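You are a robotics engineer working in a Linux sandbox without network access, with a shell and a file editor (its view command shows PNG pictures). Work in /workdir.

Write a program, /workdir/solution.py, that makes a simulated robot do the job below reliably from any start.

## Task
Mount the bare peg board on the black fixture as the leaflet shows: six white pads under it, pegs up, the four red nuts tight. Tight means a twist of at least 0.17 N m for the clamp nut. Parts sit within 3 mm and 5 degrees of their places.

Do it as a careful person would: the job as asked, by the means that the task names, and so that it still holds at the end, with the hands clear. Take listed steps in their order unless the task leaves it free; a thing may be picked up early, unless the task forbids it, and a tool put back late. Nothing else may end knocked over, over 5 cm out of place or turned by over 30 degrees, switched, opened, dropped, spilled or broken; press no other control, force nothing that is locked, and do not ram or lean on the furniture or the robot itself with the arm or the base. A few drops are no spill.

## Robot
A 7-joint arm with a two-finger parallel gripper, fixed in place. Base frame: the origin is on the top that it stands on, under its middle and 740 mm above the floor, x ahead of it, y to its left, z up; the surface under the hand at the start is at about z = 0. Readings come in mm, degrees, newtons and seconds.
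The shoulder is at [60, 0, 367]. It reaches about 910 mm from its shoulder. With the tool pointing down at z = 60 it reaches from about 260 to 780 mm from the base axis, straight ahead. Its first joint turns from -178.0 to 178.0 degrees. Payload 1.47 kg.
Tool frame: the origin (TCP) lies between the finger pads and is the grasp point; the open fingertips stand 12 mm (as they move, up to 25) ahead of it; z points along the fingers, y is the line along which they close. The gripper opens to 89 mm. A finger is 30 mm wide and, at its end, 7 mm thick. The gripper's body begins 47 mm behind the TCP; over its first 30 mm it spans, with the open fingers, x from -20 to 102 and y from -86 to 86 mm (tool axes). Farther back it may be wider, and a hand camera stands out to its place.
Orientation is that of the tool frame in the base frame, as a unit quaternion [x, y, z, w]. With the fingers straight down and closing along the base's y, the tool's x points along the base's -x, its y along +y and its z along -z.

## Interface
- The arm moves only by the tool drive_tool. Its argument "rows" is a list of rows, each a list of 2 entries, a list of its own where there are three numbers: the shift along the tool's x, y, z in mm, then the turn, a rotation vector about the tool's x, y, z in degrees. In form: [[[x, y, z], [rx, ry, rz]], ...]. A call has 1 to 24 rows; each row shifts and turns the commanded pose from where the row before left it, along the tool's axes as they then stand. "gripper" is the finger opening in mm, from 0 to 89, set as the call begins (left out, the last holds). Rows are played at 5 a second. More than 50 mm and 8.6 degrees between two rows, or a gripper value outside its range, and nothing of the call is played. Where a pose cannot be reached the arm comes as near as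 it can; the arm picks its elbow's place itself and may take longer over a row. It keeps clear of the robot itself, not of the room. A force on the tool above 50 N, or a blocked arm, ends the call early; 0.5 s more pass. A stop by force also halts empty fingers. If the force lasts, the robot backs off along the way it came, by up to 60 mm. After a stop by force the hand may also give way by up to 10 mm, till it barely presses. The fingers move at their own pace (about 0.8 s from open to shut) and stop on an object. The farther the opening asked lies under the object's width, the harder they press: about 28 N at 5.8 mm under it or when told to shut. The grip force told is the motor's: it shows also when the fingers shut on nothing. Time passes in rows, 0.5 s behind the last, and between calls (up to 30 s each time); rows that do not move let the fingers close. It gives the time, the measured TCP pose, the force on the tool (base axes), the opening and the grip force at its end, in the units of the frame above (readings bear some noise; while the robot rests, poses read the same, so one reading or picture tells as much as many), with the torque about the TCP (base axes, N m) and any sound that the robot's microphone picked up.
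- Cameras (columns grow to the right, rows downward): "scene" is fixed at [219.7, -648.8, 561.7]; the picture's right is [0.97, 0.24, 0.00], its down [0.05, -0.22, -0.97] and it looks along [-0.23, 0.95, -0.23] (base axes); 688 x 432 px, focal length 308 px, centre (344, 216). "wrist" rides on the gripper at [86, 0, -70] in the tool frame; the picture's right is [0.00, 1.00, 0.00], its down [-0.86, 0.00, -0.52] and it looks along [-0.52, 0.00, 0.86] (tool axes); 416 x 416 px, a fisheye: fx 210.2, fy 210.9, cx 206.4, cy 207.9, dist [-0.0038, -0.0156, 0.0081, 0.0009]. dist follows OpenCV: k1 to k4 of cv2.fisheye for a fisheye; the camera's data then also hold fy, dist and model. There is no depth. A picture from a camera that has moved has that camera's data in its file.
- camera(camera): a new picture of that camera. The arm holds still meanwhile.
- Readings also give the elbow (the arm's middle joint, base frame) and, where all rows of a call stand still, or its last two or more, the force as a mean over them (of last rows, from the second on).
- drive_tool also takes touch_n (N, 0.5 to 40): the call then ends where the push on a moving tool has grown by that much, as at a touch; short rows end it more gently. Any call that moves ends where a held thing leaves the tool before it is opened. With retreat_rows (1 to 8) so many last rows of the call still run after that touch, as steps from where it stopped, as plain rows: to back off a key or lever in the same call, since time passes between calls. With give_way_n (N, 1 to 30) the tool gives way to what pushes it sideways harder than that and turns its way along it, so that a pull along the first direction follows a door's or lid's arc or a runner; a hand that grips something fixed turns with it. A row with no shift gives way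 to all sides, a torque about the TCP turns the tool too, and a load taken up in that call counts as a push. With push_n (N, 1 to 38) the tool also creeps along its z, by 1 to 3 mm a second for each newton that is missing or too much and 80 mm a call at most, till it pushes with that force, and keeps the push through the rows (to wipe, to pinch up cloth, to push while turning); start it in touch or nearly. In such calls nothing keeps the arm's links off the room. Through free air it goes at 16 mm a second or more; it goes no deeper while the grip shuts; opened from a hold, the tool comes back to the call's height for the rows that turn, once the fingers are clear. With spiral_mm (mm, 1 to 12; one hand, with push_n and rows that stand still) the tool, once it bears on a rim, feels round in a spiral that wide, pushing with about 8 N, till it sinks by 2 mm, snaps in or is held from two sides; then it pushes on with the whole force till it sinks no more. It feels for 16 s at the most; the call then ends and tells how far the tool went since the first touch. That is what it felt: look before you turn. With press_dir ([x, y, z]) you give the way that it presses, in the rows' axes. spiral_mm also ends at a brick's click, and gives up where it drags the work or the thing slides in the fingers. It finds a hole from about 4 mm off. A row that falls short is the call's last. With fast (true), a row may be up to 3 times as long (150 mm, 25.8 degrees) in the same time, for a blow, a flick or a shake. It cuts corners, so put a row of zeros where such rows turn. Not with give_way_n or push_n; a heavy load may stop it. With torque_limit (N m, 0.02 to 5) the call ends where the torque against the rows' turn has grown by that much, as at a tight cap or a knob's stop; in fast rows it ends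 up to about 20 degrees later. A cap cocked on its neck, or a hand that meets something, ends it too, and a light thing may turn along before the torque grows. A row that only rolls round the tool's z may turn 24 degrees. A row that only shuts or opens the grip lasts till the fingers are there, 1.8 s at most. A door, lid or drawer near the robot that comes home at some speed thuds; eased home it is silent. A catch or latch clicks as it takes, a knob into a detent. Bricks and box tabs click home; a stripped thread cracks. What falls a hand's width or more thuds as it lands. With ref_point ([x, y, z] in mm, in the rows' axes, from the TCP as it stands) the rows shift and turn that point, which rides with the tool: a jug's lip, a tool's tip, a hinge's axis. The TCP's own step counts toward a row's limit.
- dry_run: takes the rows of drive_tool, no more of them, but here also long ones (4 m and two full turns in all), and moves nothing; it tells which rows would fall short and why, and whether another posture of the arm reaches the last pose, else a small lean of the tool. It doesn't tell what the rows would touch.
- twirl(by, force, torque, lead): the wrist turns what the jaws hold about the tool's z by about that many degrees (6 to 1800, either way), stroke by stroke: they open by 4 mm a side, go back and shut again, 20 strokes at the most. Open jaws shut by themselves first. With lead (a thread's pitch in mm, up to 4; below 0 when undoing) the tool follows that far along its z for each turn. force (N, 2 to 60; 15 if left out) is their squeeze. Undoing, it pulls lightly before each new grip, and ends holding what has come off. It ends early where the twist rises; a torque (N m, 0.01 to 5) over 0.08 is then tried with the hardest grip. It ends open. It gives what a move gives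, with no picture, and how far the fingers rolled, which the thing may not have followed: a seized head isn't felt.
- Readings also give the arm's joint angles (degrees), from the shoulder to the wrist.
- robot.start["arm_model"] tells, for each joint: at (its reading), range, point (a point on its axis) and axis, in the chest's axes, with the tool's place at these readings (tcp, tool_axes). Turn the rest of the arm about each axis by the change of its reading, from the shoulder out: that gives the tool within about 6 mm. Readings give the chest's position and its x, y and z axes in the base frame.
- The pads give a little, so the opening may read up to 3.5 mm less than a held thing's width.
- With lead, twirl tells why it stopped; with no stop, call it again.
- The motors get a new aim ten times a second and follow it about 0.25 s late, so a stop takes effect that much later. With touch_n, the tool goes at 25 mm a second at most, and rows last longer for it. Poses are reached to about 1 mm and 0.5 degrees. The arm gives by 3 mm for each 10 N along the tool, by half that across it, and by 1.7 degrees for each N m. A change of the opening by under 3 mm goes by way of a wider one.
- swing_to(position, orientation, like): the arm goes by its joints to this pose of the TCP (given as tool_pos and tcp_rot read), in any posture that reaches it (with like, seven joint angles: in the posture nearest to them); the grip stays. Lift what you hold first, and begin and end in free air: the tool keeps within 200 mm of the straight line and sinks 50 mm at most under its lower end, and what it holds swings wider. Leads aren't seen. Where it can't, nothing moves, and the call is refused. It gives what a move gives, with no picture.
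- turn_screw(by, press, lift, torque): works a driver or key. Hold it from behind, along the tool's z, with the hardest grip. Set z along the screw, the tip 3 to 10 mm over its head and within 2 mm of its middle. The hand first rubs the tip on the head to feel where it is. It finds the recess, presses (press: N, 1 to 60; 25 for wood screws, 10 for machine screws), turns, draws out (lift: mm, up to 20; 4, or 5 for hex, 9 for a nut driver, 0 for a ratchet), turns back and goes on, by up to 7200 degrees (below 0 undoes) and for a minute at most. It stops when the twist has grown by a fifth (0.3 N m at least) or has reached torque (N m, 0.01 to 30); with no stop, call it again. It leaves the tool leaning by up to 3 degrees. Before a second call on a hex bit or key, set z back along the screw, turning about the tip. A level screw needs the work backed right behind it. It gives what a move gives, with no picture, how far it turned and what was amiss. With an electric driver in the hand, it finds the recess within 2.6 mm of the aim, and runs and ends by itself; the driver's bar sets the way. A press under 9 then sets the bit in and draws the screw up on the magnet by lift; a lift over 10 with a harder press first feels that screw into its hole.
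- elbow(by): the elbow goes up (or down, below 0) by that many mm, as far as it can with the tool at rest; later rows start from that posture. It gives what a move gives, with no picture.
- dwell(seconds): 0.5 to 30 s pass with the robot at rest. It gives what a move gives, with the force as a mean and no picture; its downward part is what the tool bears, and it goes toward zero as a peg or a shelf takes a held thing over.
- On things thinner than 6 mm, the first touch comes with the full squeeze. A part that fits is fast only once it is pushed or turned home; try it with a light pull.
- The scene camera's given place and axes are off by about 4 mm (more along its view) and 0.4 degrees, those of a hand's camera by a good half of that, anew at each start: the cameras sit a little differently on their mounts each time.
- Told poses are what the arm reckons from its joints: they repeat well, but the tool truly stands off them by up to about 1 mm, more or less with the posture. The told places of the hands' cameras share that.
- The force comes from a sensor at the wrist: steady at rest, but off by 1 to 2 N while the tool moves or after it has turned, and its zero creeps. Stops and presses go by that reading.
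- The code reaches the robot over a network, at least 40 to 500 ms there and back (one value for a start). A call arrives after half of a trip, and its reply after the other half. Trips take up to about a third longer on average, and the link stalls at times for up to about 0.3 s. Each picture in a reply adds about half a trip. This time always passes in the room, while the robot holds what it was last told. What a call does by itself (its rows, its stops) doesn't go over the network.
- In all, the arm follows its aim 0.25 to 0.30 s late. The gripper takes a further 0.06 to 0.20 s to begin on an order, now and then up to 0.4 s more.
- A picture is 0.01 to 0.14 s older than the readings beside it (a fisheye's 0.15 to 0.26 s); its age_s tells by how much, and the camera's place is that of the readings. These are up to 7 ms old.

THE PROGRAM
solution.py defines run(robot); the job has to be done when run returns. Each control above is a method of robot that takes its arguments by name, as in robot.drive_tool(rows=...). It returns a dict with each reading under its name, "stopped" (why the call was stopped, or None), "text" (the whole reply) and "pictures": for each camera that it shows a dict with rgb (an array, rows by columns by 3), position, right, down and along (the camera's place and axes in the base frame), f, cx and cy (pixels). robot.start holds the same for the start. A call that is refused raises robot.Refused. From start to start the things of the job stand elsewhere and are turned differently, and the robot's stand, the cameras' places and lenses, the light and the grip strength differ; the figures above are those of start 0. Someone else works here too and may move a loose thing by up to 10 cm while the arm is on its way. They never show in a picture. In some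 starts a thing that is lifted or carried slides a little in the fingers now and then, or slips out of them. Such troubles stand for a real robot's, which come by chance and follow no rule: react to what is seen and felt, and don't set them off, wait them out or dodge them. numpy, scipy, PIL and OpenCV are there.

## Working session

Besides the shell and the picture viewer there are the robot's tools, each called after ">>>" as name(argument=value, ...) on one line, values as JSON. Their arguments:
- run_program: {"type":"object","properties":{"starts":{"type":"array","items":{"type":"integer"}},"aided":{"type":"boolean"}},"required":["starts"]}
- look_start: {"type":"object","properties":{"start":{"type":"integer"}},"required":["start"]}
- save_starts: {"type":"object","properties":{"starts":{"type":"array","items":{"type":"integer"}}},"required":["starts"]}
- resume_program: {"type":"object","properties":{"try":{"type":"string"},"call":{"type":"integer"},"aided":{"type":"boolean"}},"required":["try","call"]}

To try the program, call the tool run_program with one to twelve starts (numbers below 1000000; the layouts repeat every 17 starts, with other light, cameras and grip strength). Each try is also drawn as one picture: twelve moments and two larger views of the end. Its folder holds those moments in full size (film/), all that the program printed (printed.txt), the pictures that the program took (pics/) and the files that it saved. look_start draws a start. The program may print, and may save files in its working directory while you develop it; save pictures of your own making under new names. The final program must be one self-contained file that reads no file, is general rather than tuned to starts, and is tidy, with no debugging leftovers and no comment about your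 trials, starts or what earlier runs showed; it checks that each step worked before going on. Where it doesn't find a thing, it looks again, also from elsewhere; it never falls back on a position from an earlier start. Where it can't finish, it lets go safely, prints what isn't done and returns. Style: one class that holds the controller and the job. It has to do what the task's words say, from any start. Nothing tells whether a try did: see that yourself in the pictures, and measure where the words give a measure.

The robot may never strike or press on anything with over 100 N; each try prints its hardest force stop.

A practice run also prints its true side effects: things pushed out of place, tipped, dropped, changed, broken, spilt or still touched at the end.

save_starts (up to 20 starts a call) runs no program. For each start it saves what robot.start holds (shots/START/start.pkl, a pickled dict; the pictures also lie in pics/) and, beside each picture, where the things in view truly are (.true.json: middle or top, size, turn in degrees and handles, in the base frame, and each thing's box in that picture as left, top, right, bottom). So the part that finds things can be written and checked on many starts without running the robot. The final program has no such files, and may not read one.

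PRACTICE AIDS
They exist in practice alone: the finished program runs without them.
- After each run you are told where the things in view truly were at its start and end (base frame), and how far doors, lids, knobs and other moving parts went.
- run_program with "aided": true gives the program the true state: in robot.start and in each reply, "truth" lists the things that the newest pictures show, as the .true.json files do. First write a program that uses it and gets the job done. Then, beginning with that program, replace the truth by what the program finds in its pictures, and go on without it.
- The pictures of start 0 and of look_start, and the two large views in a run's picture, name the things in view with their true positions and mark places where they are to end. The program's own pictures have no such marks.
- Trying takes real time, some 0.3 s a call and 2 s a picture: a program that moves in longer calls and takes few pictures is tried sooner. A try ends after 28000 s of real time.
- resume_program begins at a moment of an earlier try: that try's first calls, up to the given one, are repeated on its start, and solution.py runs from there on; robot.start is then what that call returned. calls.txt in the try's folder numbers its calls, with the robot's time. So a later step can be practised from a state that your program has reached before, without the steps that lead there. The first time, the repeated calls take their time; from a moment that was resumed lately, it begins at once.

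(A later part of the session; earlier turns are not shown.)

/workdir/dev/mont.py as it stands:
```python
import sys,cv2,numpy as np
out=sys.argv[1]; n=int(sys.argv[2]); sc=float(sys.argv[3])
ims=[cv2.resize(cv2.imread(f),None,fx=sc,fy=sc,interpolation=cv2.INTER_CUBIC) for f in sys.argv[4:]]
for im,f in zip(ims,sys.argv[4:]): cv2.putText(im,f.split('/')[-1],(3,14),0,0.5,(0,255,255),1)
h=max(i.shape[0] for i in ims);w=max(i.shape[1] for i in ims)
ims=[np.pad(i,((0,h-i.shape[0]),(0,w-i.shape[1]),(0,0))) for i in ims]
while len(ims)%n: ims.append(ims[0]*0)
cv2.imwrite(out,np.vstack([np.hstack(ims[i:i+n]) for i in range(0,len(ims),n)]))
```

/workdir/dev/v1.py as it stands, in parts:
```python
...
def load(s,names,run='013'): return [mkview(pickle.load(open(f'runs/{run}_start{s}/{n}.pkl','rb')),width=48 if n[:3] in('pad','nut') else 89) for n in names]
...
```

View /workdir/dev/a.png

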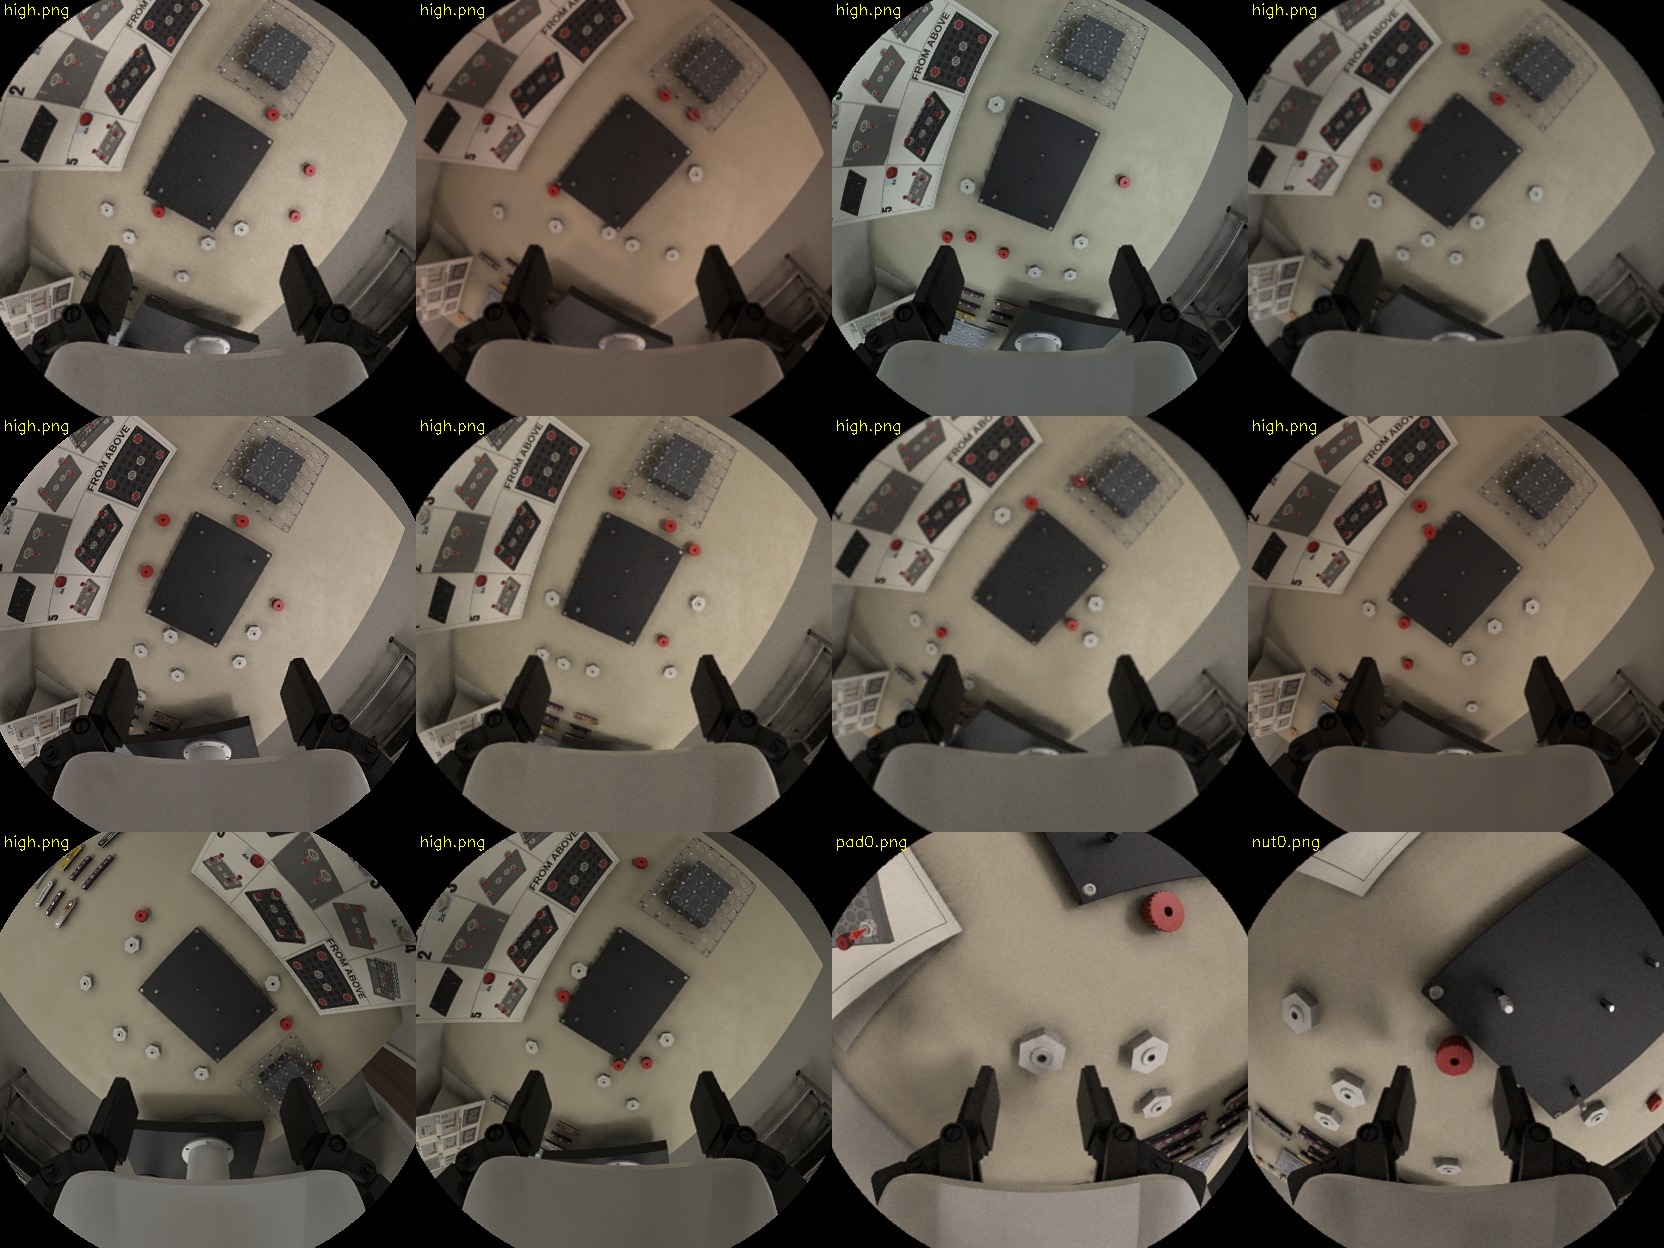

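```bash
cd /workdir; cat runs/009_start3/printed.txt | cut -c1-330 | head -120; echo; cat runs/010_start3/printed.txt | cut -c1-420 | head -70
```

```text
swing [400 250 200] [ 36.   2.   0. 137.   0.  40.  36.] 0.0 -> [400.1 250.1 199.6] None [38.8, 2.6, -2.5, 137.0, 0.4, 40.6, 36.2] 3.9
--- pad 0 245.0 177.0 234.0
   close t=9.5 p=[245.4, 177.3, 26.1] F=[2.8, -0.5, 1.2] M=[0.09, 0.42, 0.02] w=30.8 g=22.2 stop=None ['mean force: [2.74, -0.68, 1.39]']
   fine 2 [-0.3 -0.1 -0.1]
   enter t=17.3 p=[438.5, 290.3, 47.6] F=[0.2, 1.2, -0.3] M=[0.02, -0.03, -0.01] w=30.8 g=21.8 stop=stopped in row 10: the force on the tool []
   spiral t=34.9 p=[438.0, 291.3, 37.7] F=[7.8, -8.1, 7.7] M=[-0.12, -0.02, 0.04] w=30.8 g=21.7 stop=None ['mean force: [0.21, 0.59, 7.59]', 'the tool went since the first touch: [-0.6, 1.1, -0.2]']
   seat t=39.4 p=[438.2, 291.3, 37.6] F=[5.9, -9.5, 11.8] M=[-0.18, -0.03, 0.0] w=30.8 g=21.7 stop=None []
   open t=41.3 p=[438.1, 291.7, 37.6] F=[0.1, 0.0, -0.1] M=[0.0, 0.01, -0.01] w=42.2 g=0.1 stop=None ['mean force: [0.01, 0.01, 0.06]']
[([438.0, 290.0, 19.0], 0.0, 0, [12.0, 26.0]), ([253.0, 422.0, 7.0], -4.0, 0, [0.0, 14.0]), ([424.0, 140.0, 7.0], 91.0, 0, [0.0, 14.0]), ([262.0, 274.0, 7.0], 40.0, 0, [0.0, 14.0]), ([123.0, 230.0, 7.0], -161.0, 0, [0.0, 14.0]), ([255.0, 365.0, 7.0], -158.0, 0, [0.0, 14.0])]
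go [438.1 291.7  90. ] -> [429.4 297.2  83.7] None [38.9, 26.9, -0.1, 127.1, 0.3, 26.2, 7.6] [0.0, 0.1, -0.2] 42.2
--- pad 1 253.0 422.0 266.0
   close t=48.7 p=[252.9, 421.6, 26.6] F=[-0.7, 0.2, -0.5] M=[-0.03, -0.12, -0.01] w=0.0 g=18.2 stop=None ['mean force: [-0.72, 0.07, -0.47]']
   fine 2 [-0.3  0.   0.1]
   enter t=56.9 p=[381.9, 290.1, 47.7] F=[-0.2, -0.2, 0.5] M=[0.0, -0.01, 0.0] w=0.0 g=17.6 stop=stopped in row 10: the force on the tool []
   spiral t=73.9 p=[381.6, 293.2, 47.8] F=[-2.0, -4.0, 7.7] M=[-0.12, 0.05, -0.02] w=0.0 g=17.9 stop=None ['mean force: [-1.67, -3.4, 7.81]', 'the tool went since the first touch: [-0.4, 2.9, 0.0]']
   seat t=75.6 p=[381.1, 293.6, 47.8] F=[-0.3, -1.2, 2.1] M=[-0.02, 0.03, 0.01] w=0.0 g=18.0 stop=stopped in row 5: the force on the tool  []
   open t=77.3 p=[381.9, 294.7, 47.3] F=[-0.1, 0.2, 0.2] M=[-0.04, -0.02, 0.0] w=42.2 g=0.0 stop=None ['mean force: [-0.14, -0.07, 0.41]']
[([438.0, 290.0, 19.0], 0.0, 0, [12.0, 26.0]), ([209.0, 481.0, 7.0], -5.0, 0, [0.0, 14.0]), ([424.0, 140.0, 7.0], 91.0, 0, [0.0, 14.0]), ([262.0, 274.0, 7.0], 40.0, 0, [0.0, 14.0]), ([123.0, 230.0, 7.0], -161.0, 0, [0.0, 14.0]), ([255.0, 365.0, 7.0], -158.0, 0, [0.0, 14.0])]
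--- pad 2 424.0 140.0 181.0
   close t=85.1 p=[423.5, 139.8, 25.9] F=[0.1, -0.1, 0.1] M=[0.02, 0.02, 0.0] w=30.8 g=22.2 stop=None ['mean force: [0.08, 0.15, -0.02]']
go [494. 346.  80.] -> [497.  345.6  81.1] None [36.4, 38.1, 2.0, 107.2, -2.1, 34.7, 10.0] [0.1, 0.3, 0.0] 30.8
   fine 2 [0.7 0.6 0.5]
   enter t=94.1 p=[494.6, 346.6, 64.6] F=[-0.3, 0.0, 0.3] M=[-0.02, 0.01, 0.01] w=30.8 g=21.8 stop=stopped in row 8: the force on the tool  []
   spiral t=98.2 p=[494.0, 346.5, 38.1] F=[-0.4, -0.2, 0.9] M=[-0.02, -0.02, 0.0] w=30.8 g=22.1 stop=stopped in row 3: it sank and bears agai ['mean force: [-0.99, -0.62, 3.78]', 'the tool went since the first touch: [-0.6, -0.3, -26.1]']
   seat t=102.3 p=[493.9, 346.5, 38.1] F=[-0.2, -0.1, 0.3] M=[0.0, -0.01, 0.0] w=30.8 g=22.3 stop=stopped in row 18: the force on the tool []
   open t=103.7 p=[493.9, 346.5, 38.1] F=[-0.1, -0.1, 0.1] M=[0.02, -0.01, -0.01] w=42.2 g=0.0 stop=None ['mean force: [-0.03, -0.1, 0.03]']
[([438.0, 290.0, 19.0], 0.0, 0, [12.0, 26.0]), ([209.0, 481.0, 7.0], -5.0, 0, [0.0, 14.0]), ([494.0, 346.0, 19.0], 120.0, 0, [12.0, 26.0]), ([262.0, 274.0, 7.0], 40.0, 0, [0.0, 14.0]), ([123.0, 230.0, 7.0], -161.0, 0, [0.0, 14.0]), ([255.0, 365.0, 7.0], -158.0, 0, [0.0, 14.0])]
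--- pad 3 262.0 274.0 250.0
go [262.  274.   26.5] -> [266.3 273.1  32.4] None [46.9, 23.6, 2.1, 152.1, -20.3, 4.2, -0.4] [2.8, -6.2, 14.2] 50.9
   close t=109.5 p=[270.4, 272.3, 39.0] F=[-0.7, 0.0, 3.4] M=[-0.11, -0.07, -0.01] w=10.6 g=3.8 stop=stopped in row 1: the force on the tool  ['mean force: [4.11, -8.82, 19.03]', 'stops so far: 1, the hardest at 50 N']
go [262. 274.  80.] -> [260.8 272.9  76.7] None [43.1, 12.7, 8.1, 155.4, -15.7, 11.8, -2.1] [-0.8, -0.2, -0.7] 0.0
   fine 2 [0.3 0.4 0.4]
   enter t=117.1 p=[495.6, 234.5, 63.0] F=[0.0, -0.1, 0.4] M=[0.0, 0.01, 0.01] w=0.0 g=17.9 stop=stopped in row 9: the force on the tool  ['stops so far: 1, the hardest at 50 N']
   spiral t=134.3 p=[496.1, 232.9, 62.9] F=[0.0, 1.7, 8.2] M=[0.07, 0.03, -0.01] w=0.0 g=17.6 stop=None ['mean force: [-0.2, 1.36, 8.03]', 'the tool went since the first touch: [0.5, -1.7, 0.0]', 'stops so far: 1, the hardest at 50 N']
   seat t=135.6 p=[496.2, 232.5, 62.9] F=[-0.3, -0.7, 1.2] M=[-0.01, 0.02, 0.0] w=0.0 g=18.1 stop=stopped in row 4: the force on the tool  ['stops so far: 1, the hardest at 50 N']
   open t=137.4 p=[496.2, 232.8, 63.0] F=[-0.1, -0.2, -0.2] M=[0.02, -0.01, 0.0] w=42.2 g=0.1 stop=None ['mean force: [-0.02, -0.16, 0.15]', 'stops so far: 1, the hardest at 50 N']
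[([438.0, 290.0, 19.0], 0.0, 0, [12.0, 26.0]), ([209.0, 481.0, 7.0], -5.0, 0, [0.0, 14.0]), ([494.0, 346.0, 19.0], 120.0, 0, [12.0, 26.0]), ([275.0, 270.0, 7.0], 46.0, 0, [0.0, 14.0]), ([123.0, 230.0, 7.0], -161.0, 0, [0.0, 14.0]), ([255.0, 365.0, 7.0], -158.0, 0, [0.0, 14.0])]
--- pad 4 123.0 230.0 229.0
go [123. 230.  90.] -> [133.7 229.7  90.3] None [51.4, -4.0, 24.0, 174.5, 8.6, 8.9, 18.2] [0.3, 0.4, 0.0] 47.9
go [123. 230.  50.] -> [131.3 230.1  79.3] None [47.6, 0.5, 24.1, 174.2, -3.9, 5.1, 27.1] [-0.5, 0.1, 0.0] 47.9
go [123.  230.   26.5] -> [130.6 230.   78.3] None [47.6, 0.9, 23.6, 174.2, -5.9, 4.7, 28.5] [-0.4, -0.1, 0.2] 47.9
   close t=144.9 p=[132.5, 232.2, 77.8] F=[5.4, 1.5, -0.2] M=[0.01, 0.11, 0.11] w=0.0 g=18.2 stop=None ['mean force: [9.6, -2.18, 0.57]', 'stops so far: 1, the hardest at 50 N']
go [326. 348.  80.] -> [324.9 344.   77.8] None [40.1, 23.6, 10.8, 135.4, -10.4, 22.2, 29.8] [-0.1, 0.1, 0.0] 0.0
   fine 2 [1.2 0.  0.2]
   enter t=152.6 p=[326.8, 347.9, 62.9] F=[-0.2, 0.0, 0.4] M=[-0.03, -0.02, 0.01] w=0.0 g=17.1 stop=stopped in row 10: the force on the tool ['stops so far: 1, the hardest at 50 N']
   spiral t=169.8 p=[326.4, 350.7, 62.8] F=[-0.4, -4.1, 8.3] M=[-0.14, -0.02, 0.01] w=0.0 g=17.9 stop=None ['mean force: [-0.2, -3.42, 8.0]', 'the tool went since the first touch: [-0.4, 2.5, 0.0]', 'stops so far: 1, the hardest at 50 N']
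   seat t=171.1 p=[325.3, 351.5, 62.9] F=[0.4, -0.5, 0.8] M=[0.01, 0.01, 0.0] w=0.0 g=18.6 stop=stopped in row 4: the force on the tool  ['stops so far: 1, the hardest at 50 N']
   open t=172.8 p=[324.8, 351.4, 63.0] F=[-0.1, 0.3, 0.0] M=[-0.04, -0.03, -0.01] w=42.2 g=0.1 stop=None ['mean force: [0.07, 0.16, 0.11]', 'stops so far: 1, the hardest at 50 N']
[([438.0, 290.0, 19.0], 0.0, 0, [12.0, 26.0]), ([209.0, 481.0, 7.0], -5.0, 0, [0.0, 14.0]), ([494.0, 346.0, 19.0], 120.0, 0, [12.0, 26.0]), ([275.0, 270.0, 7.0], 46.0, 0, [0.0, 14.0]), ([123.0, 230.0, 7.0], -161.0, 0, [0.0, 14.0]), ([255.0, 365.0, 7.0], -158.0, 0, [0.0, 14.0])]
--- pad 5 255.0 365.0 232.00000000000003
   close t=178.7 p=[255.0, 364.5, 26.6] F=[-0.4, 0.0, -0.1] M=[0.0, -0.05, -0.01] w=30.8 g=21.4 stop=None ['mean force: [-0.2, 0.18, -0.18]', 'stops so far: 1, the hardest at 50 N']
   fine 1 [ 0.1 -0.1 -0.2]
   enter t=184.7 p=[323.1, 233.7, 65.2] F=[0.0, 0.0, 0.3] M=[0.01, -0.02, 0.0] w=30.8 g=22.6 stop=stopped in row 6: the force on the tool  ['stops so far: 1, the hardest at 50 N']
   spiral t=190.4 p=[325.2, 233.8, 38.5] F=[-0.2, 0.1, 1.3] M=[-0.01, -0.02, 0.0] w=30.8 g=22.1 stop=stopped in row 3: it sank and bears agai ['mean force: [0.1, -0.11, 4.8]', 'the tool went since the first touch: [1.9, -0.3, -26.7]', 'stops so far: 1, the hardest at 50 N']
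   seat t=194.7 p=[325.6, 234.1, 38.5] F=[-0.1, 0.2, 0.6] M=[-0.03, -0.01, 0.0] w=30.8 g=21.7 stop=stopped in row 19: the force on the tool ['stops so far: 1, the hardest at 50 N']
   open t=196.2 p=[325.6, 234.1, 38.4] F=[-0.1, 0.1, -0.2] M=[-0.01, -0.02, 0.0] w=42.2 g=0.1 stop=None ['mean force: [-0.02, -0.04, 0.06]', 'stops so far: 1, the hardest at 50 N']
[([438.0, 290.0, 19.0], 0.0, 0, [12.0, 26.0]), ([209.0, 481.0, 7.0], -5.0, 0, [0.0, 14.0]), ([494.0, 346.0, 19.0], 120.0, 0, [12.0, 26.0]), ([275.0, 270.0, 7.0], 46.0, 0, [0.0, 14.0]), ([123.0, 230.0, 7.0], -161.0, 0, [0.0, 14.0]), ([326.0, 234.0, 19.0], 180.0, 0, [12.0, 26.0])]
swing [600 290 200] [ 30.  25.   0. 113. -32.  23.  57.] 0.0 -> [600.3 290.4 200.4] None [29.3, 25.2, 0.3, 112.8, -31.4, 23.2, 56.6] 200.3
   fine 0 [-0.1 -0.1 -0.1]
   probe t=207.4 p=[599.4, 289.8, 68.5] F=[0.0, 0.1, 0.5] M=[0.01, 0.02, 0.0] w=43.7 g=0.5 stop=stopped in row 21: the force on the tool ['stops so far: 1, the hardest at 50 N']
   corner [595.75887338 289.69482525  40.77472029]
   close t=209.6 p=[599.6, 290.2, 69.2] F=[-0.4, -0.1, 2.5] M=[-0.01, -0.04, -0.02] w=38.0 g=22.4 stop=None ['mean force: [-0.33, -0.02, 2.1]', 'stops so far: 1, the hardest at 50 N']
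   lift t=212.1 p=[598.8, 289.9, 79.7] F=[-0.2, 0.1, -0.6] M=[-0.02, 0.03, -0.02] w=38.0 g=22.2 stop=None ['mean force: [0.11, 0.02, -0.51]', 'stops so far: 1, the hardest at 50 N']
[([685.0, 289.0, 57.0], 0.0, 0, [53.0, 61.0])]
go [324.6 290.2  81.2] -> [325.8 289.   83.3] None [105.2, 28.5, -55.5, 150.0, -56.3, -3.2, 112.9] [0.2, 0.2, -0.4] 38.0
[105.2, 28.5, -55.5, 150.0, -56.3, -3.2, 112.9]
   fine 1 [ 0.1 -0.2  0.6]
[([410.0, 290.0, 49.0], 0.0, 0, [45.0, 53.0])]
   lower t=223.2 p=[325.0, 290.2, 48.5] F=[0.0, -0.1, 0.6] M=[-0.08, 0.06, 0.0] w=38.0 g=21.3 stop=stopped in row 21: the force on the tool ['stops so far: 1, the hardest at 50 N']
[([411.0, 290.0, 26.0], 0.0, 0, [22.0, 29.0])]
   open t=224.9 p=[325.0, 290.2, 48.4] F=[0.1, 0.2, 0.2] M=[-0.04, 0.02, -0.01] w=44.5 g=0.1 stop=None ['mean force: [0.06, 0.09, 0.27]', 'stops so far: 1, the hardest at 50 N']
    t=226.7 p=[324.3, 290.0, 78.0] F=[-0.1, 0.0, 0.1] M=[0.0, -0.01, 0.0] w=44.5 g=0.0 stop=None ['stops so far: 1, the hardest at 50 N']
[([411.0, 290.0, 26.0], 0.0, 0, [22.0, 29.0])]
swing [400 250 200] [ 36.   2.   0. 137.   0.  40.  36.] 0.0 -> [400.7 250.1 200.7] None [37.8, 2.6, -1.4, 136.8, 0.0, 40.8, 36.3] 230.3

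   fine 2 [ 0.2 -0.1  1.3]
   close t=239.4 p=[604.0, 313.8, 29.9] F=[-0.2, 0.0, -0.2] M=[0.0, -0.03, 0.0] w=23.2 g=21.5 stop=None ['mean force: [-0.21, -0.04, -0.26]', 'stops so far: 1, the hardest at 50 N']
   fine 2 [0.2 0.8 0.3]
   enter t=249.5 p=[493.6, 346.3, 64.3] F=[-0.3, -0.1, 0.0] M=[0.02, -0.04, 0.0] w=23.2 g=22.5 stop=None ['stops so far: 1, the hardest at 50 N']
[([338.0, 174.0, 8.0], -78.0, 0, [0.0, 16.0]), ([544.0, 278.0, 8.0], 126.0, 0, [0.0, 16.0]), ([185.0, 222.0, 8.0], 117.0, 0, [0.0, 16.0]), ([494.0, 346.0, 43.0], -92.0, 0, [35.0, 51.0])]
  twirl {'by': 900, 'force': 15, 'torque': 0.25, 'lead': 1.0} t=308.1 p=[493.4, 346.0, 61.8] F=[0.0, 0.0, -0.1] M=[0.0, -0.01, 0.0] w=35.7 g=0.1 stop=None 23.6 ['mean force: [-0.12, 0.07, -0.17]', 'stops so far: 1, the hardest at 50 N', 'fingers rolled: 900.0', 'strokes: 7']
[([338.0, 174.0, 8.0], -78.0, 0, [0.0, 16.0]), ([544.0, 278.0, 8.0], 126.0, 0, [0.0, 16.0]), ([185.0, 222.0, 8.0], 117.0, 0, [0.0, 16.0]), ([494.0, 346.0, 38.0], 87.0, 0, [30.0, 46.0])]
  twirl {'by': 900, 'force': 15, 'torque': 0.25, 'lead': 1.0} t=367.0 p=[493.8, 346.6, 58.4] F=[-0.1, 0.2, 0.0] M=[-0.02, -0.01, 0.0] w=35.7 g=0.0 stop=None 25.5 ['mean force: [-0.11, 0.1, -0.07]', 'stops so far: 1, the hardest at 50 N', 'fingers rolled: 900.0', 'strokes: 7']
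[([338.0, 174.0, 8.0], -78.0, 0, [0.0, 16.0]), ([544.0, 278.0, 8.0], 126.0, 0, [0.0, 16.0]), ([185.0, 222.0, 8.0], 117.0, 0, [0.0, 16.0]), ([494.0, 346.0, 36.0], -94.0, 0, [28.0, 44.0])]
  twirl {'by': 900, 'force': 15, 'torque': 0.25, 'lead': 1.0} t=411.4 p=[494.0, 346.7, 56.1] F=[0.0, 0.2, -0.3] M=[-0.01, 0.01, -0.01] w=35.7 g=0.1 stop=the twist at the wrist rose to the torqu 33.5 ['mean force: [-0.01, -0.06, 0.04]', 'stops so far: 1, the hardest at 50 N', 'fingers rolled: 533.0', 'strokes: 6']
[([338.0, 174.0, 8.0], -78.0, 0, [0.0, 16.0]), ([544.0, 278.0, 8.0], 126.0, 0, [0.0, 16.0]), ([185.0, 222.0, 8.0], 117.0, 0, [0.0, 16.0]), ([494.0, 346.0, 34.0], 77.0, 0, [26.0, 42.0])]
    t=413.0 p=[493.6, 346.6, 95.8] F=[0.2, 0.1, 0.0] M=[-0.02, 0.04, 0.0] w=35.7 g=0.0 stop=None ['stops so far: 1, the hardest at 50 N']
   fine 2 [0.6 0.5 0.8]
   close t=420.7 p=[184.8, 222.0, 29.7] F=[-0.3, 0.1, 0.1] M=[0.0, -0.04, 0.0] w=23.2 g=21.5 stop=None ['mean force: [-0.34, 0.03, -0.05]', 'stops so far: 1, the hardest at 50 N']
   fine 1 [ 0.2  0.  -0.4]
   enter t=429.2 p=[326.4, 233.9, 67.5] F=[-0.4, 0.1, -0.4] M=[0.02, 0.05, 0.0] w=23.2 g=22.0 stop=stopped in row 10: the force on the tool ['stops so far: 1, the hardest at 50 N']
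[([338.0, 174.0, 8.0], -78.0, 0, [0.0, 16.0]), ([544.0, 278.0, 8.0], 126.0, 0, [0.0, 16.0]), ([327.0, 234.0, 46.0], 87.0, 0, [38.0, 54.0]), ([494.0, 346.0, 34.0], 77.0, 0, [26.0, 42.0])]
   spiral t=446.7 p=[325.4, 234.1, 61.5] F=[10.2, -0.5, 0.8] M=[0.02, -0.15, 0.02] w=23.2 g=21.7 stop=None ['mean force: [0.5, -0.23, 7.04]', 'the tool went since the first touch: [-0.6, 0.0, -0.8]', 'stops so far: 1, the hardest at 50 N']
[([338.0, 174.0, 8.0], -78.0, 0, [0.0, 16.0]), ([544.0, 278.0, 8.0], 126.0, 0, [0.0, 16.0]), ([326.0, 234.0, 40.0], 86.0, 0, [32.0, 48.0]), ([494.0, 346.0, 34.0], 77.0, 0, [26.0, 42.0])]
  twirl {'by': 900, 'force': 15, 'torque': 0.25, 'lead': 1.0} t=496.8 p=[326.0, 234.0, 59.9] F=[-2.1, 0.5, -1.5] M=[-0.07, -0.33, 0.0] w=35.7 g=0.1 stop=None 172.3 ['mean force: [-2.7, 0.34, -2.03]', 'stops so far: 1, the hardest at 50 N', 'fingers rolled: 900.0', 'strokes: 6']
[([338.0, 174.0, 8.0], -78.0, 0, [0.0, 16.0]), ([544.0, 278.0, 8.0], 126.0, 0, [0.0, 16.0]), ([326.0, 234.0, 38.0], -94.0, 0, [30.0, 46.0]), ([494.0, 346.0, 34.0], 77.0, 0, [26.0, 42.0])]
  twirl {'by': 900, 'force': 15, 'torque': 0.25, 'lead': 1.0} t=557.1 p=[325.6, 234.1, 57.3] F=[-2.3, 0.4, -1.7] M=[-0.05, -0.36, 0.0] w=35.7 g=0.0 stop=None 169.7 ['mean force: [-2.3, 0.42, -1.6]', 'stops so far: 1, the hardest at 50 N', 'fingers rolled: 900.0', 'strokes: 6']
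[([338.0, 174.0, 8.0], -78.0, 0, [0.0, 16.0]), ([544.0, 278.0, 8.0], 126.0, 0, [0.0, 16.0]), ([326.0, 234.0, 35.0], 85.0, 0, [27.0, 43.0]), ([494.0, 346.0, 34.0], 77.0, 0, [26.0, 42.0])]
  twirl {'by': 900, 'force': 15, 'torque': 0.25, 'lead': 1.0} t=599.4 p=[324.9, 233.8, 56.0] F=[-0.1, 0.1, -0.1] M=[0.0, -0.02, 0.0] w=35.7 g=0.1 stop=the twist at the wrist rose to the torqu 44.9 ['mean force: [0.3, -0.15, -0.27]', 'stops so far: 1, the hardest at 50 N', 'fingers rolled: 364.0', 'strokes: 5']
[([338.0, 174.0, 8.0], -78.0, 0, [0.0, 16.0]), ([544.0, 278.0, 8.0], 126.0, 0, [0.0, 16.0]), ([326.0, 234.0, 34.0], 64.0, 0, [26.0, 42.0]), ([494.0, 346.0, 34.0], 77.0, 0, [26.0, 42.0])]
    t=601.0 p=[324.7, 234.0, 95.9] F=[-0.1, -0.8, -0.3] M=[0.13, -0.02, 0.0] w=35.7 g=0.1 stop=None ['stops so far: 1, the hardest at 50 N']
```

View /workdir/dev/leaf2.png

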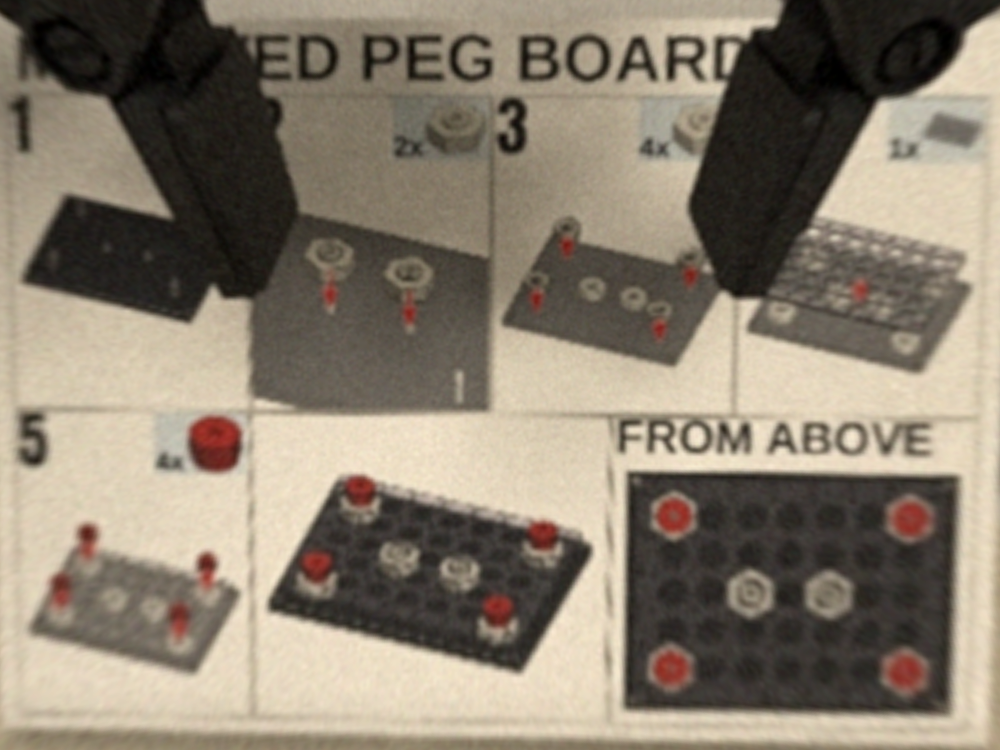

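```bash
cd /workdir; ls runs/009_start3 runs/010_start3; cat runs/009_start3/solution.py | tail -90; python - <<'E'
import pickle
st=pickle.load(open('shots/3/start.pkl','rb'))
print(st.keys()); print(st['arm_model']); print(st['text'][:1500])
print({k:v for k,v in st['pictures']['wrist'].items() if k!='rgb'})
E
```

```text
runs/009_start3:
b0.pkl
b0.png
b1.pkl
b1.png
b2.pkl
b2.png
b3.pkl
b3.png
b4.pkl
b4.png
b5.pkl
b5.png
calls.txt
film
film.png
p0a.pkl
p0a.png
p0b.pkl
p0b.png
p0c.pkl
p0c.png
p0d.pkl
p0d.png
p1a.pkl
p1a.png
p1b.pkl
p1b.png
p1c.pkl
p1c.png
p1d.pkl
p1d.png
p2a.pkl
p2a.png
p2b.pkl
p2b.png
p2c.pkl
p2c.png
p2d.pkl
p2d.png
p3a.pkl
p3a.png
p3b.pkl
p3b.png
p3c.pkl
p3c.png
p3d.pkl
p3d.png
p4a.pkl
p4a.png
p4b.pkl
p4b.png
p4c.pkl
p4c.png
p4d.pkl
p4d.png
p5a.pkl
p5a.png
p5b.pkl
p5b.png
p5c.pkl
p5c.png
p5d.pkl
p5d.png
pads.pkl
pads.png
pics
printed.txt
solution.py

runs/010_start3:
calls.txt
film
film.png
n0a.pkl
n0a.png
n0b.pkl
n0b.png
n0c.pkl
n0c.png
n0d0.pkl
n0d0.png
n0d1.pkl
n0d1.png
n0d2.pkl
n0d2.png
n1a.pkl
n1a.png
n1b.pkl
n1b.png
n1c.pkl
n1c.png
n1d0.pkl
n1d0.png
n1d1.pkl
n1d1.png
n1d2.pkl
n1d2.png
pics
printed.txt
solution.py
        ax=np.array(m['axis'])@C.T; s.ax=ax/np.linalg.norm(ax,axis=1,keepdims=True)
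        s.tcp=C@np.array(m['tcp'])+c; s.R0=Rot.from_matrix(C@np.array(m['tool_axes']).T).as_matrix()
    def fk(s,q):
        R=np.eye(3);t=np.zeros(3);P=[];A=[]
        for i in range(7):
            P.append(R@s.pt[i]+t);A.append(R@s.ax[i])
            Q=cv2.Rodrigues(s.ax[i]*np.radians(q[i]-s.at[i]))[0]
            t=R@(s.pt[i]-Q@s.pt[i])+t;R=R@Q
        return R@s.tcp+t,R@s.R0,np.array(P),np.array(A)
    def ik(s,p,R,q0=None):
        p=np.array(p,float)
        az=np.degrees(np.arctan2(p[1],p[0]-60)); 
        if q0 is None:
            yaw=np.degrees(np.arctan2(R[0,1]*-1,R[1,1]))
            q=np.array([az,30,0,100,0,50,(az-yaw+360)%360-180.])
        else: q=np.array(q0,float)
        free=[0,1,3,4,5,6]
        for it in range(100):
            t,Q,P,A=s.fk(q)
            e=np.r_[p-t,200*cv2.Rodrigues(R@Q.T)[0].ravel()]
            if np.linalg.norm(e)<0.05: break
            J=np.vstack([np.cross(A,t-P).T,200*A.T])[:,free]
            d=np.degrees(np.linalg.solve(J.T@J+100*np.eye(6),J.T@e))
            q[free]+=d*min(1,15/np.abs(d).max())
        return q,np.linalg.norm(e)
def swing(b,p,R,**k):
    q,e=b.arm.ik(p,R)
    try:
        o=b.take(b.r.swing_to(position=list(map(float,p)),orientation=Rot.from_matrix(R).as_quat().tolist(),like=q.tolist()))
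        print('swing',np.round(p,1),np.round(q),round(e,1),'->',b.p,o['stopped'],o['joint angles'],o['time'])
    except b.r.Refused as x: print('refused',p,np.round(q),e,x)
Z=[[0,0,0],[0,0,0]]
def short(o): return f"t={o['time']} p={o['tool_pos']} F={o['ft_force']} M={o['moment']} w={o['width']} g={o['grip_force']} stop={str(o['stopped'])[:40]}"
def extra(o):
    known=('stopped','time','tool_pos','tcp_rot','ft_force','moment','width','grip_force','joint','elbow','chest')
    return [l for l in o['text'].split('\n') if not l.startswith(known)]
def drive(b,rows,tag='',**k):
    o=b.take(b.r.drive_tool(rows=rows,**k)); print('  ',tag,short(o),extra(o)); return o
def probe(b,tag,n=24,step=1,N=2):
    drive(b,[[[0,0,step],[0,0,0]]]*n,'probe '+tag,touch_n=N)
    drive(b,[Z]*3,'  rest')

def truth(b,name):
    o=b.r.camera(camera='wrist'); return [(t['centre'],t['yaw'],t['tilt'],t['foot_top_z']) for t in o['truth'] if name in t['name']]
def vmove(b,d,n,tag='',rest=0,**k):
    return drive(b,[[(b.R.T@np.array(d,float)/n).tolist(),[0,0,0]]]*n+[Z]*rest,tag,**k)
def wrap(a,m=360): return (a+m/2)%m-m/2
def fine(b,p,R):
    for i in range(3):
        b.go(p,R)
        if np.linalg.norm((b.p-p)[:2])<0.3: break
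    print('   fine',i,np.round(b.p-p,1))
def run(robot):
    b=B(robot); b.arm=Arm(robot.start)
    T=robot.start['truth']
    pads=[t for t in T if t['name']=='spacer pad']; bd=[t for t in T if 'board' in t['name']][0]
    F=np.array([bd['centre'][0]-275,bd['centre'][1]])
    swing(b,[400,250,200],down(180))
    offs=[(0,0),(0,0),(0,0),(1,0),(0,2),(-3,0)]
    for k,(t,s) in enumerate(zip(pads,[(28,0),(-28,0),(84,56),(84,-56),(-84,56),(-84,-56)])):
        x,y,_=t['centre']; az=np.degrees(np.arctan2(y,x-60))
        yaw=az+180+wrap(t['yaw']+90-az-180,60)
        print('--- pad',k,x,y,yaw)
        b.go([x,y,90],down(yaw),gripper=48); b.go([x,y,50]); b.snap(f'p{k}a'); b.go([x,y,26.5])
        drive(b,[Z]*5,'close',gripper=0); b.snap(f'p{k}b')
        b.go([x,y,80])
        g=F+s+offs[k]; top=23.3 if k<2 else 38.7
        R=down(210)
        b.go([g[0],g[1],80],R); fine(b,np.array([g[0],g[1],top+26.5+3]),R); b.snap(f'p{k}c')
        o=vmove(b,[0,0,-8],12,'enter',touch_n=2)
        if o['stopped']:
            o=drive(b,[Z]*3,'spiral',push_n=8,spiral_mm=4)
        o=vmove(b,[0,0,36-b.p[2]],20,'seat',touch_n=6)
        drive(b,[Z]*3,'open',gripper=42); b.snap(f'p{k}d'); print(truth(b,'pad'))
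        b.go([b.p[0],b.p[1],90])
    b.go([380,290,130],down(180),gripper=89); b.snap('pads')
    swing(b,[600,290,200],down(180,-25))
    c=bd['centre'];th=25
    R=down(180,-th); off=R@[-15,0,24.4]; t=np.tan(np.radians(th))
    p=np.array([c[0]-84-(1/t-t)*3.4,c[1],45])-off
    b.go(p+[0,0,30],R,gripper=44); fine(b,p+[0,0,5],R); b.snap('b0')
    vmove(b,[0,0,-14],24,'probe',touch_n=1.0); print('   corner',b.p+b.R@[-15,0,23.6])
    drive(b,[Z]*6,'close',gripper=0); b.snap('b1'); p=b.p.copy()
    vmove(b,[0,0,12],6,'lift',3); print(truth(b,'board'))
    b.go(p+[-275,0,12],R,step=15); print(b.o['joint angles']); fine(b,p+[-275,0,2],R); b.snap('b2'); print(truth(b,'board'))
    vmove(b,[0,0,-28],24,'lower',touch_n=3); b.snap('b3'); print(truth(b,'board'))
    drive(b,[Z]*3,'open',gripper=44); vmove(b,[0,0,30],6); print(truth(b,'board'))
    b.go(b.p+[0,0,70]); b.snap('b4')
    swing(b,[400,250,200],down(180))
    b.go([380,290,130],down(180),gripper=89); b.snap('b5')
dict_keys(['stopped', 'text', 'time', 'tool_pos', 'tcp_rot', 'ft_force', 'moment', 'width', 'grip_force', 'joint angles', 'elbow', 'chest position', 'chest axes', 'pictures', 'arm_model'])
{'at': [49.27, 0.08, 5.77, 124.51, -0.03, 55.48, -124.99], 'range': [[-175.0, 175.0], [-116.0, 118.0], [-175.0, 175.0], [-3.0, 181.0], [-175.0, 175.0], [-95.0, 178.0], [-175.0, 175.0]], 'point': [[60.0, 0.0, 0.0], [60.0, 0.0, 0.0], [60.3, 0.3, 293.0], [90.3, 43.3, 293.0], [277.1, 310.5, 162.4], [277.1, 310.5, 162.4], [320.6, 372.7, 65.3]], 'axis': [[0.0, 0.0, 1.0], [-0.7578, 0.6525, 0.0], [0.0009, 0.001, 1.0], [-0.8196, 0.573, 0.0001], [0.4717, 0.6748, -0.5676], [-0.8198, 0.5727, -0.0004], [-0.0003, -0.0011, -1.0]], 'slides': [False, False, False, False, False, False, False], 'tcp': [320.5, 372.5, -84.5], 'tool_axes': [[-1.0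, -0.0008, 0.0003], [-0.0008, 1.0, -0.0011], [-0.0003, -0.0011, -1.0]]}
time: 0.0
tool_pos: [320.4, 372.6, 282.4]
tcp_rot: [0.0, 1.0, -0.001, 0.0]
ft_force: [0.0, 0.0, 0.0]
moment: [0.0, 0.0, 0.0]
width: 88.9
grip_force: 0.0
joint angles: [49.3, 0.1, 5.8, 124.5, 0.0, 55.5, -125.0]
elbow: [90.0, 43.1, 660.0]
chest position: [-0.1, 0.2, 367.0]
chest axes: [[1.0, 0.0, 0.0], [0.0, 1.0, 0.0], [0.0, 0.0, 1.0]]
{'position': array([235.4, 372.9, 353.4]), 'right': array([-0.0013,  1.    , -0.0019]), 'down': array([0.8567, 0.0021, 0.5159]), 'along': array([ 0.5159, -0.001 , -0.8567]), 'f': 210.2, 'cx': 206.4, 'cy': 207.9, 'fy': 210.9, 'dist': array([-0.0038, -0.0156,  0.0081,  0.0009]), 'model': 'fisheye', 'age_s': 0.195}
```

```bash
cd /workdir; python dev/mont.py dev/a.png 4 1.1 runs/009_start3/{p2b,p2c,p2d,pads,b0,b1,b2,b3,b4,b5}.png runs/010_start3/{n0b,n0c,n0d0,n0d2}.png
```

```text
(no output)
```

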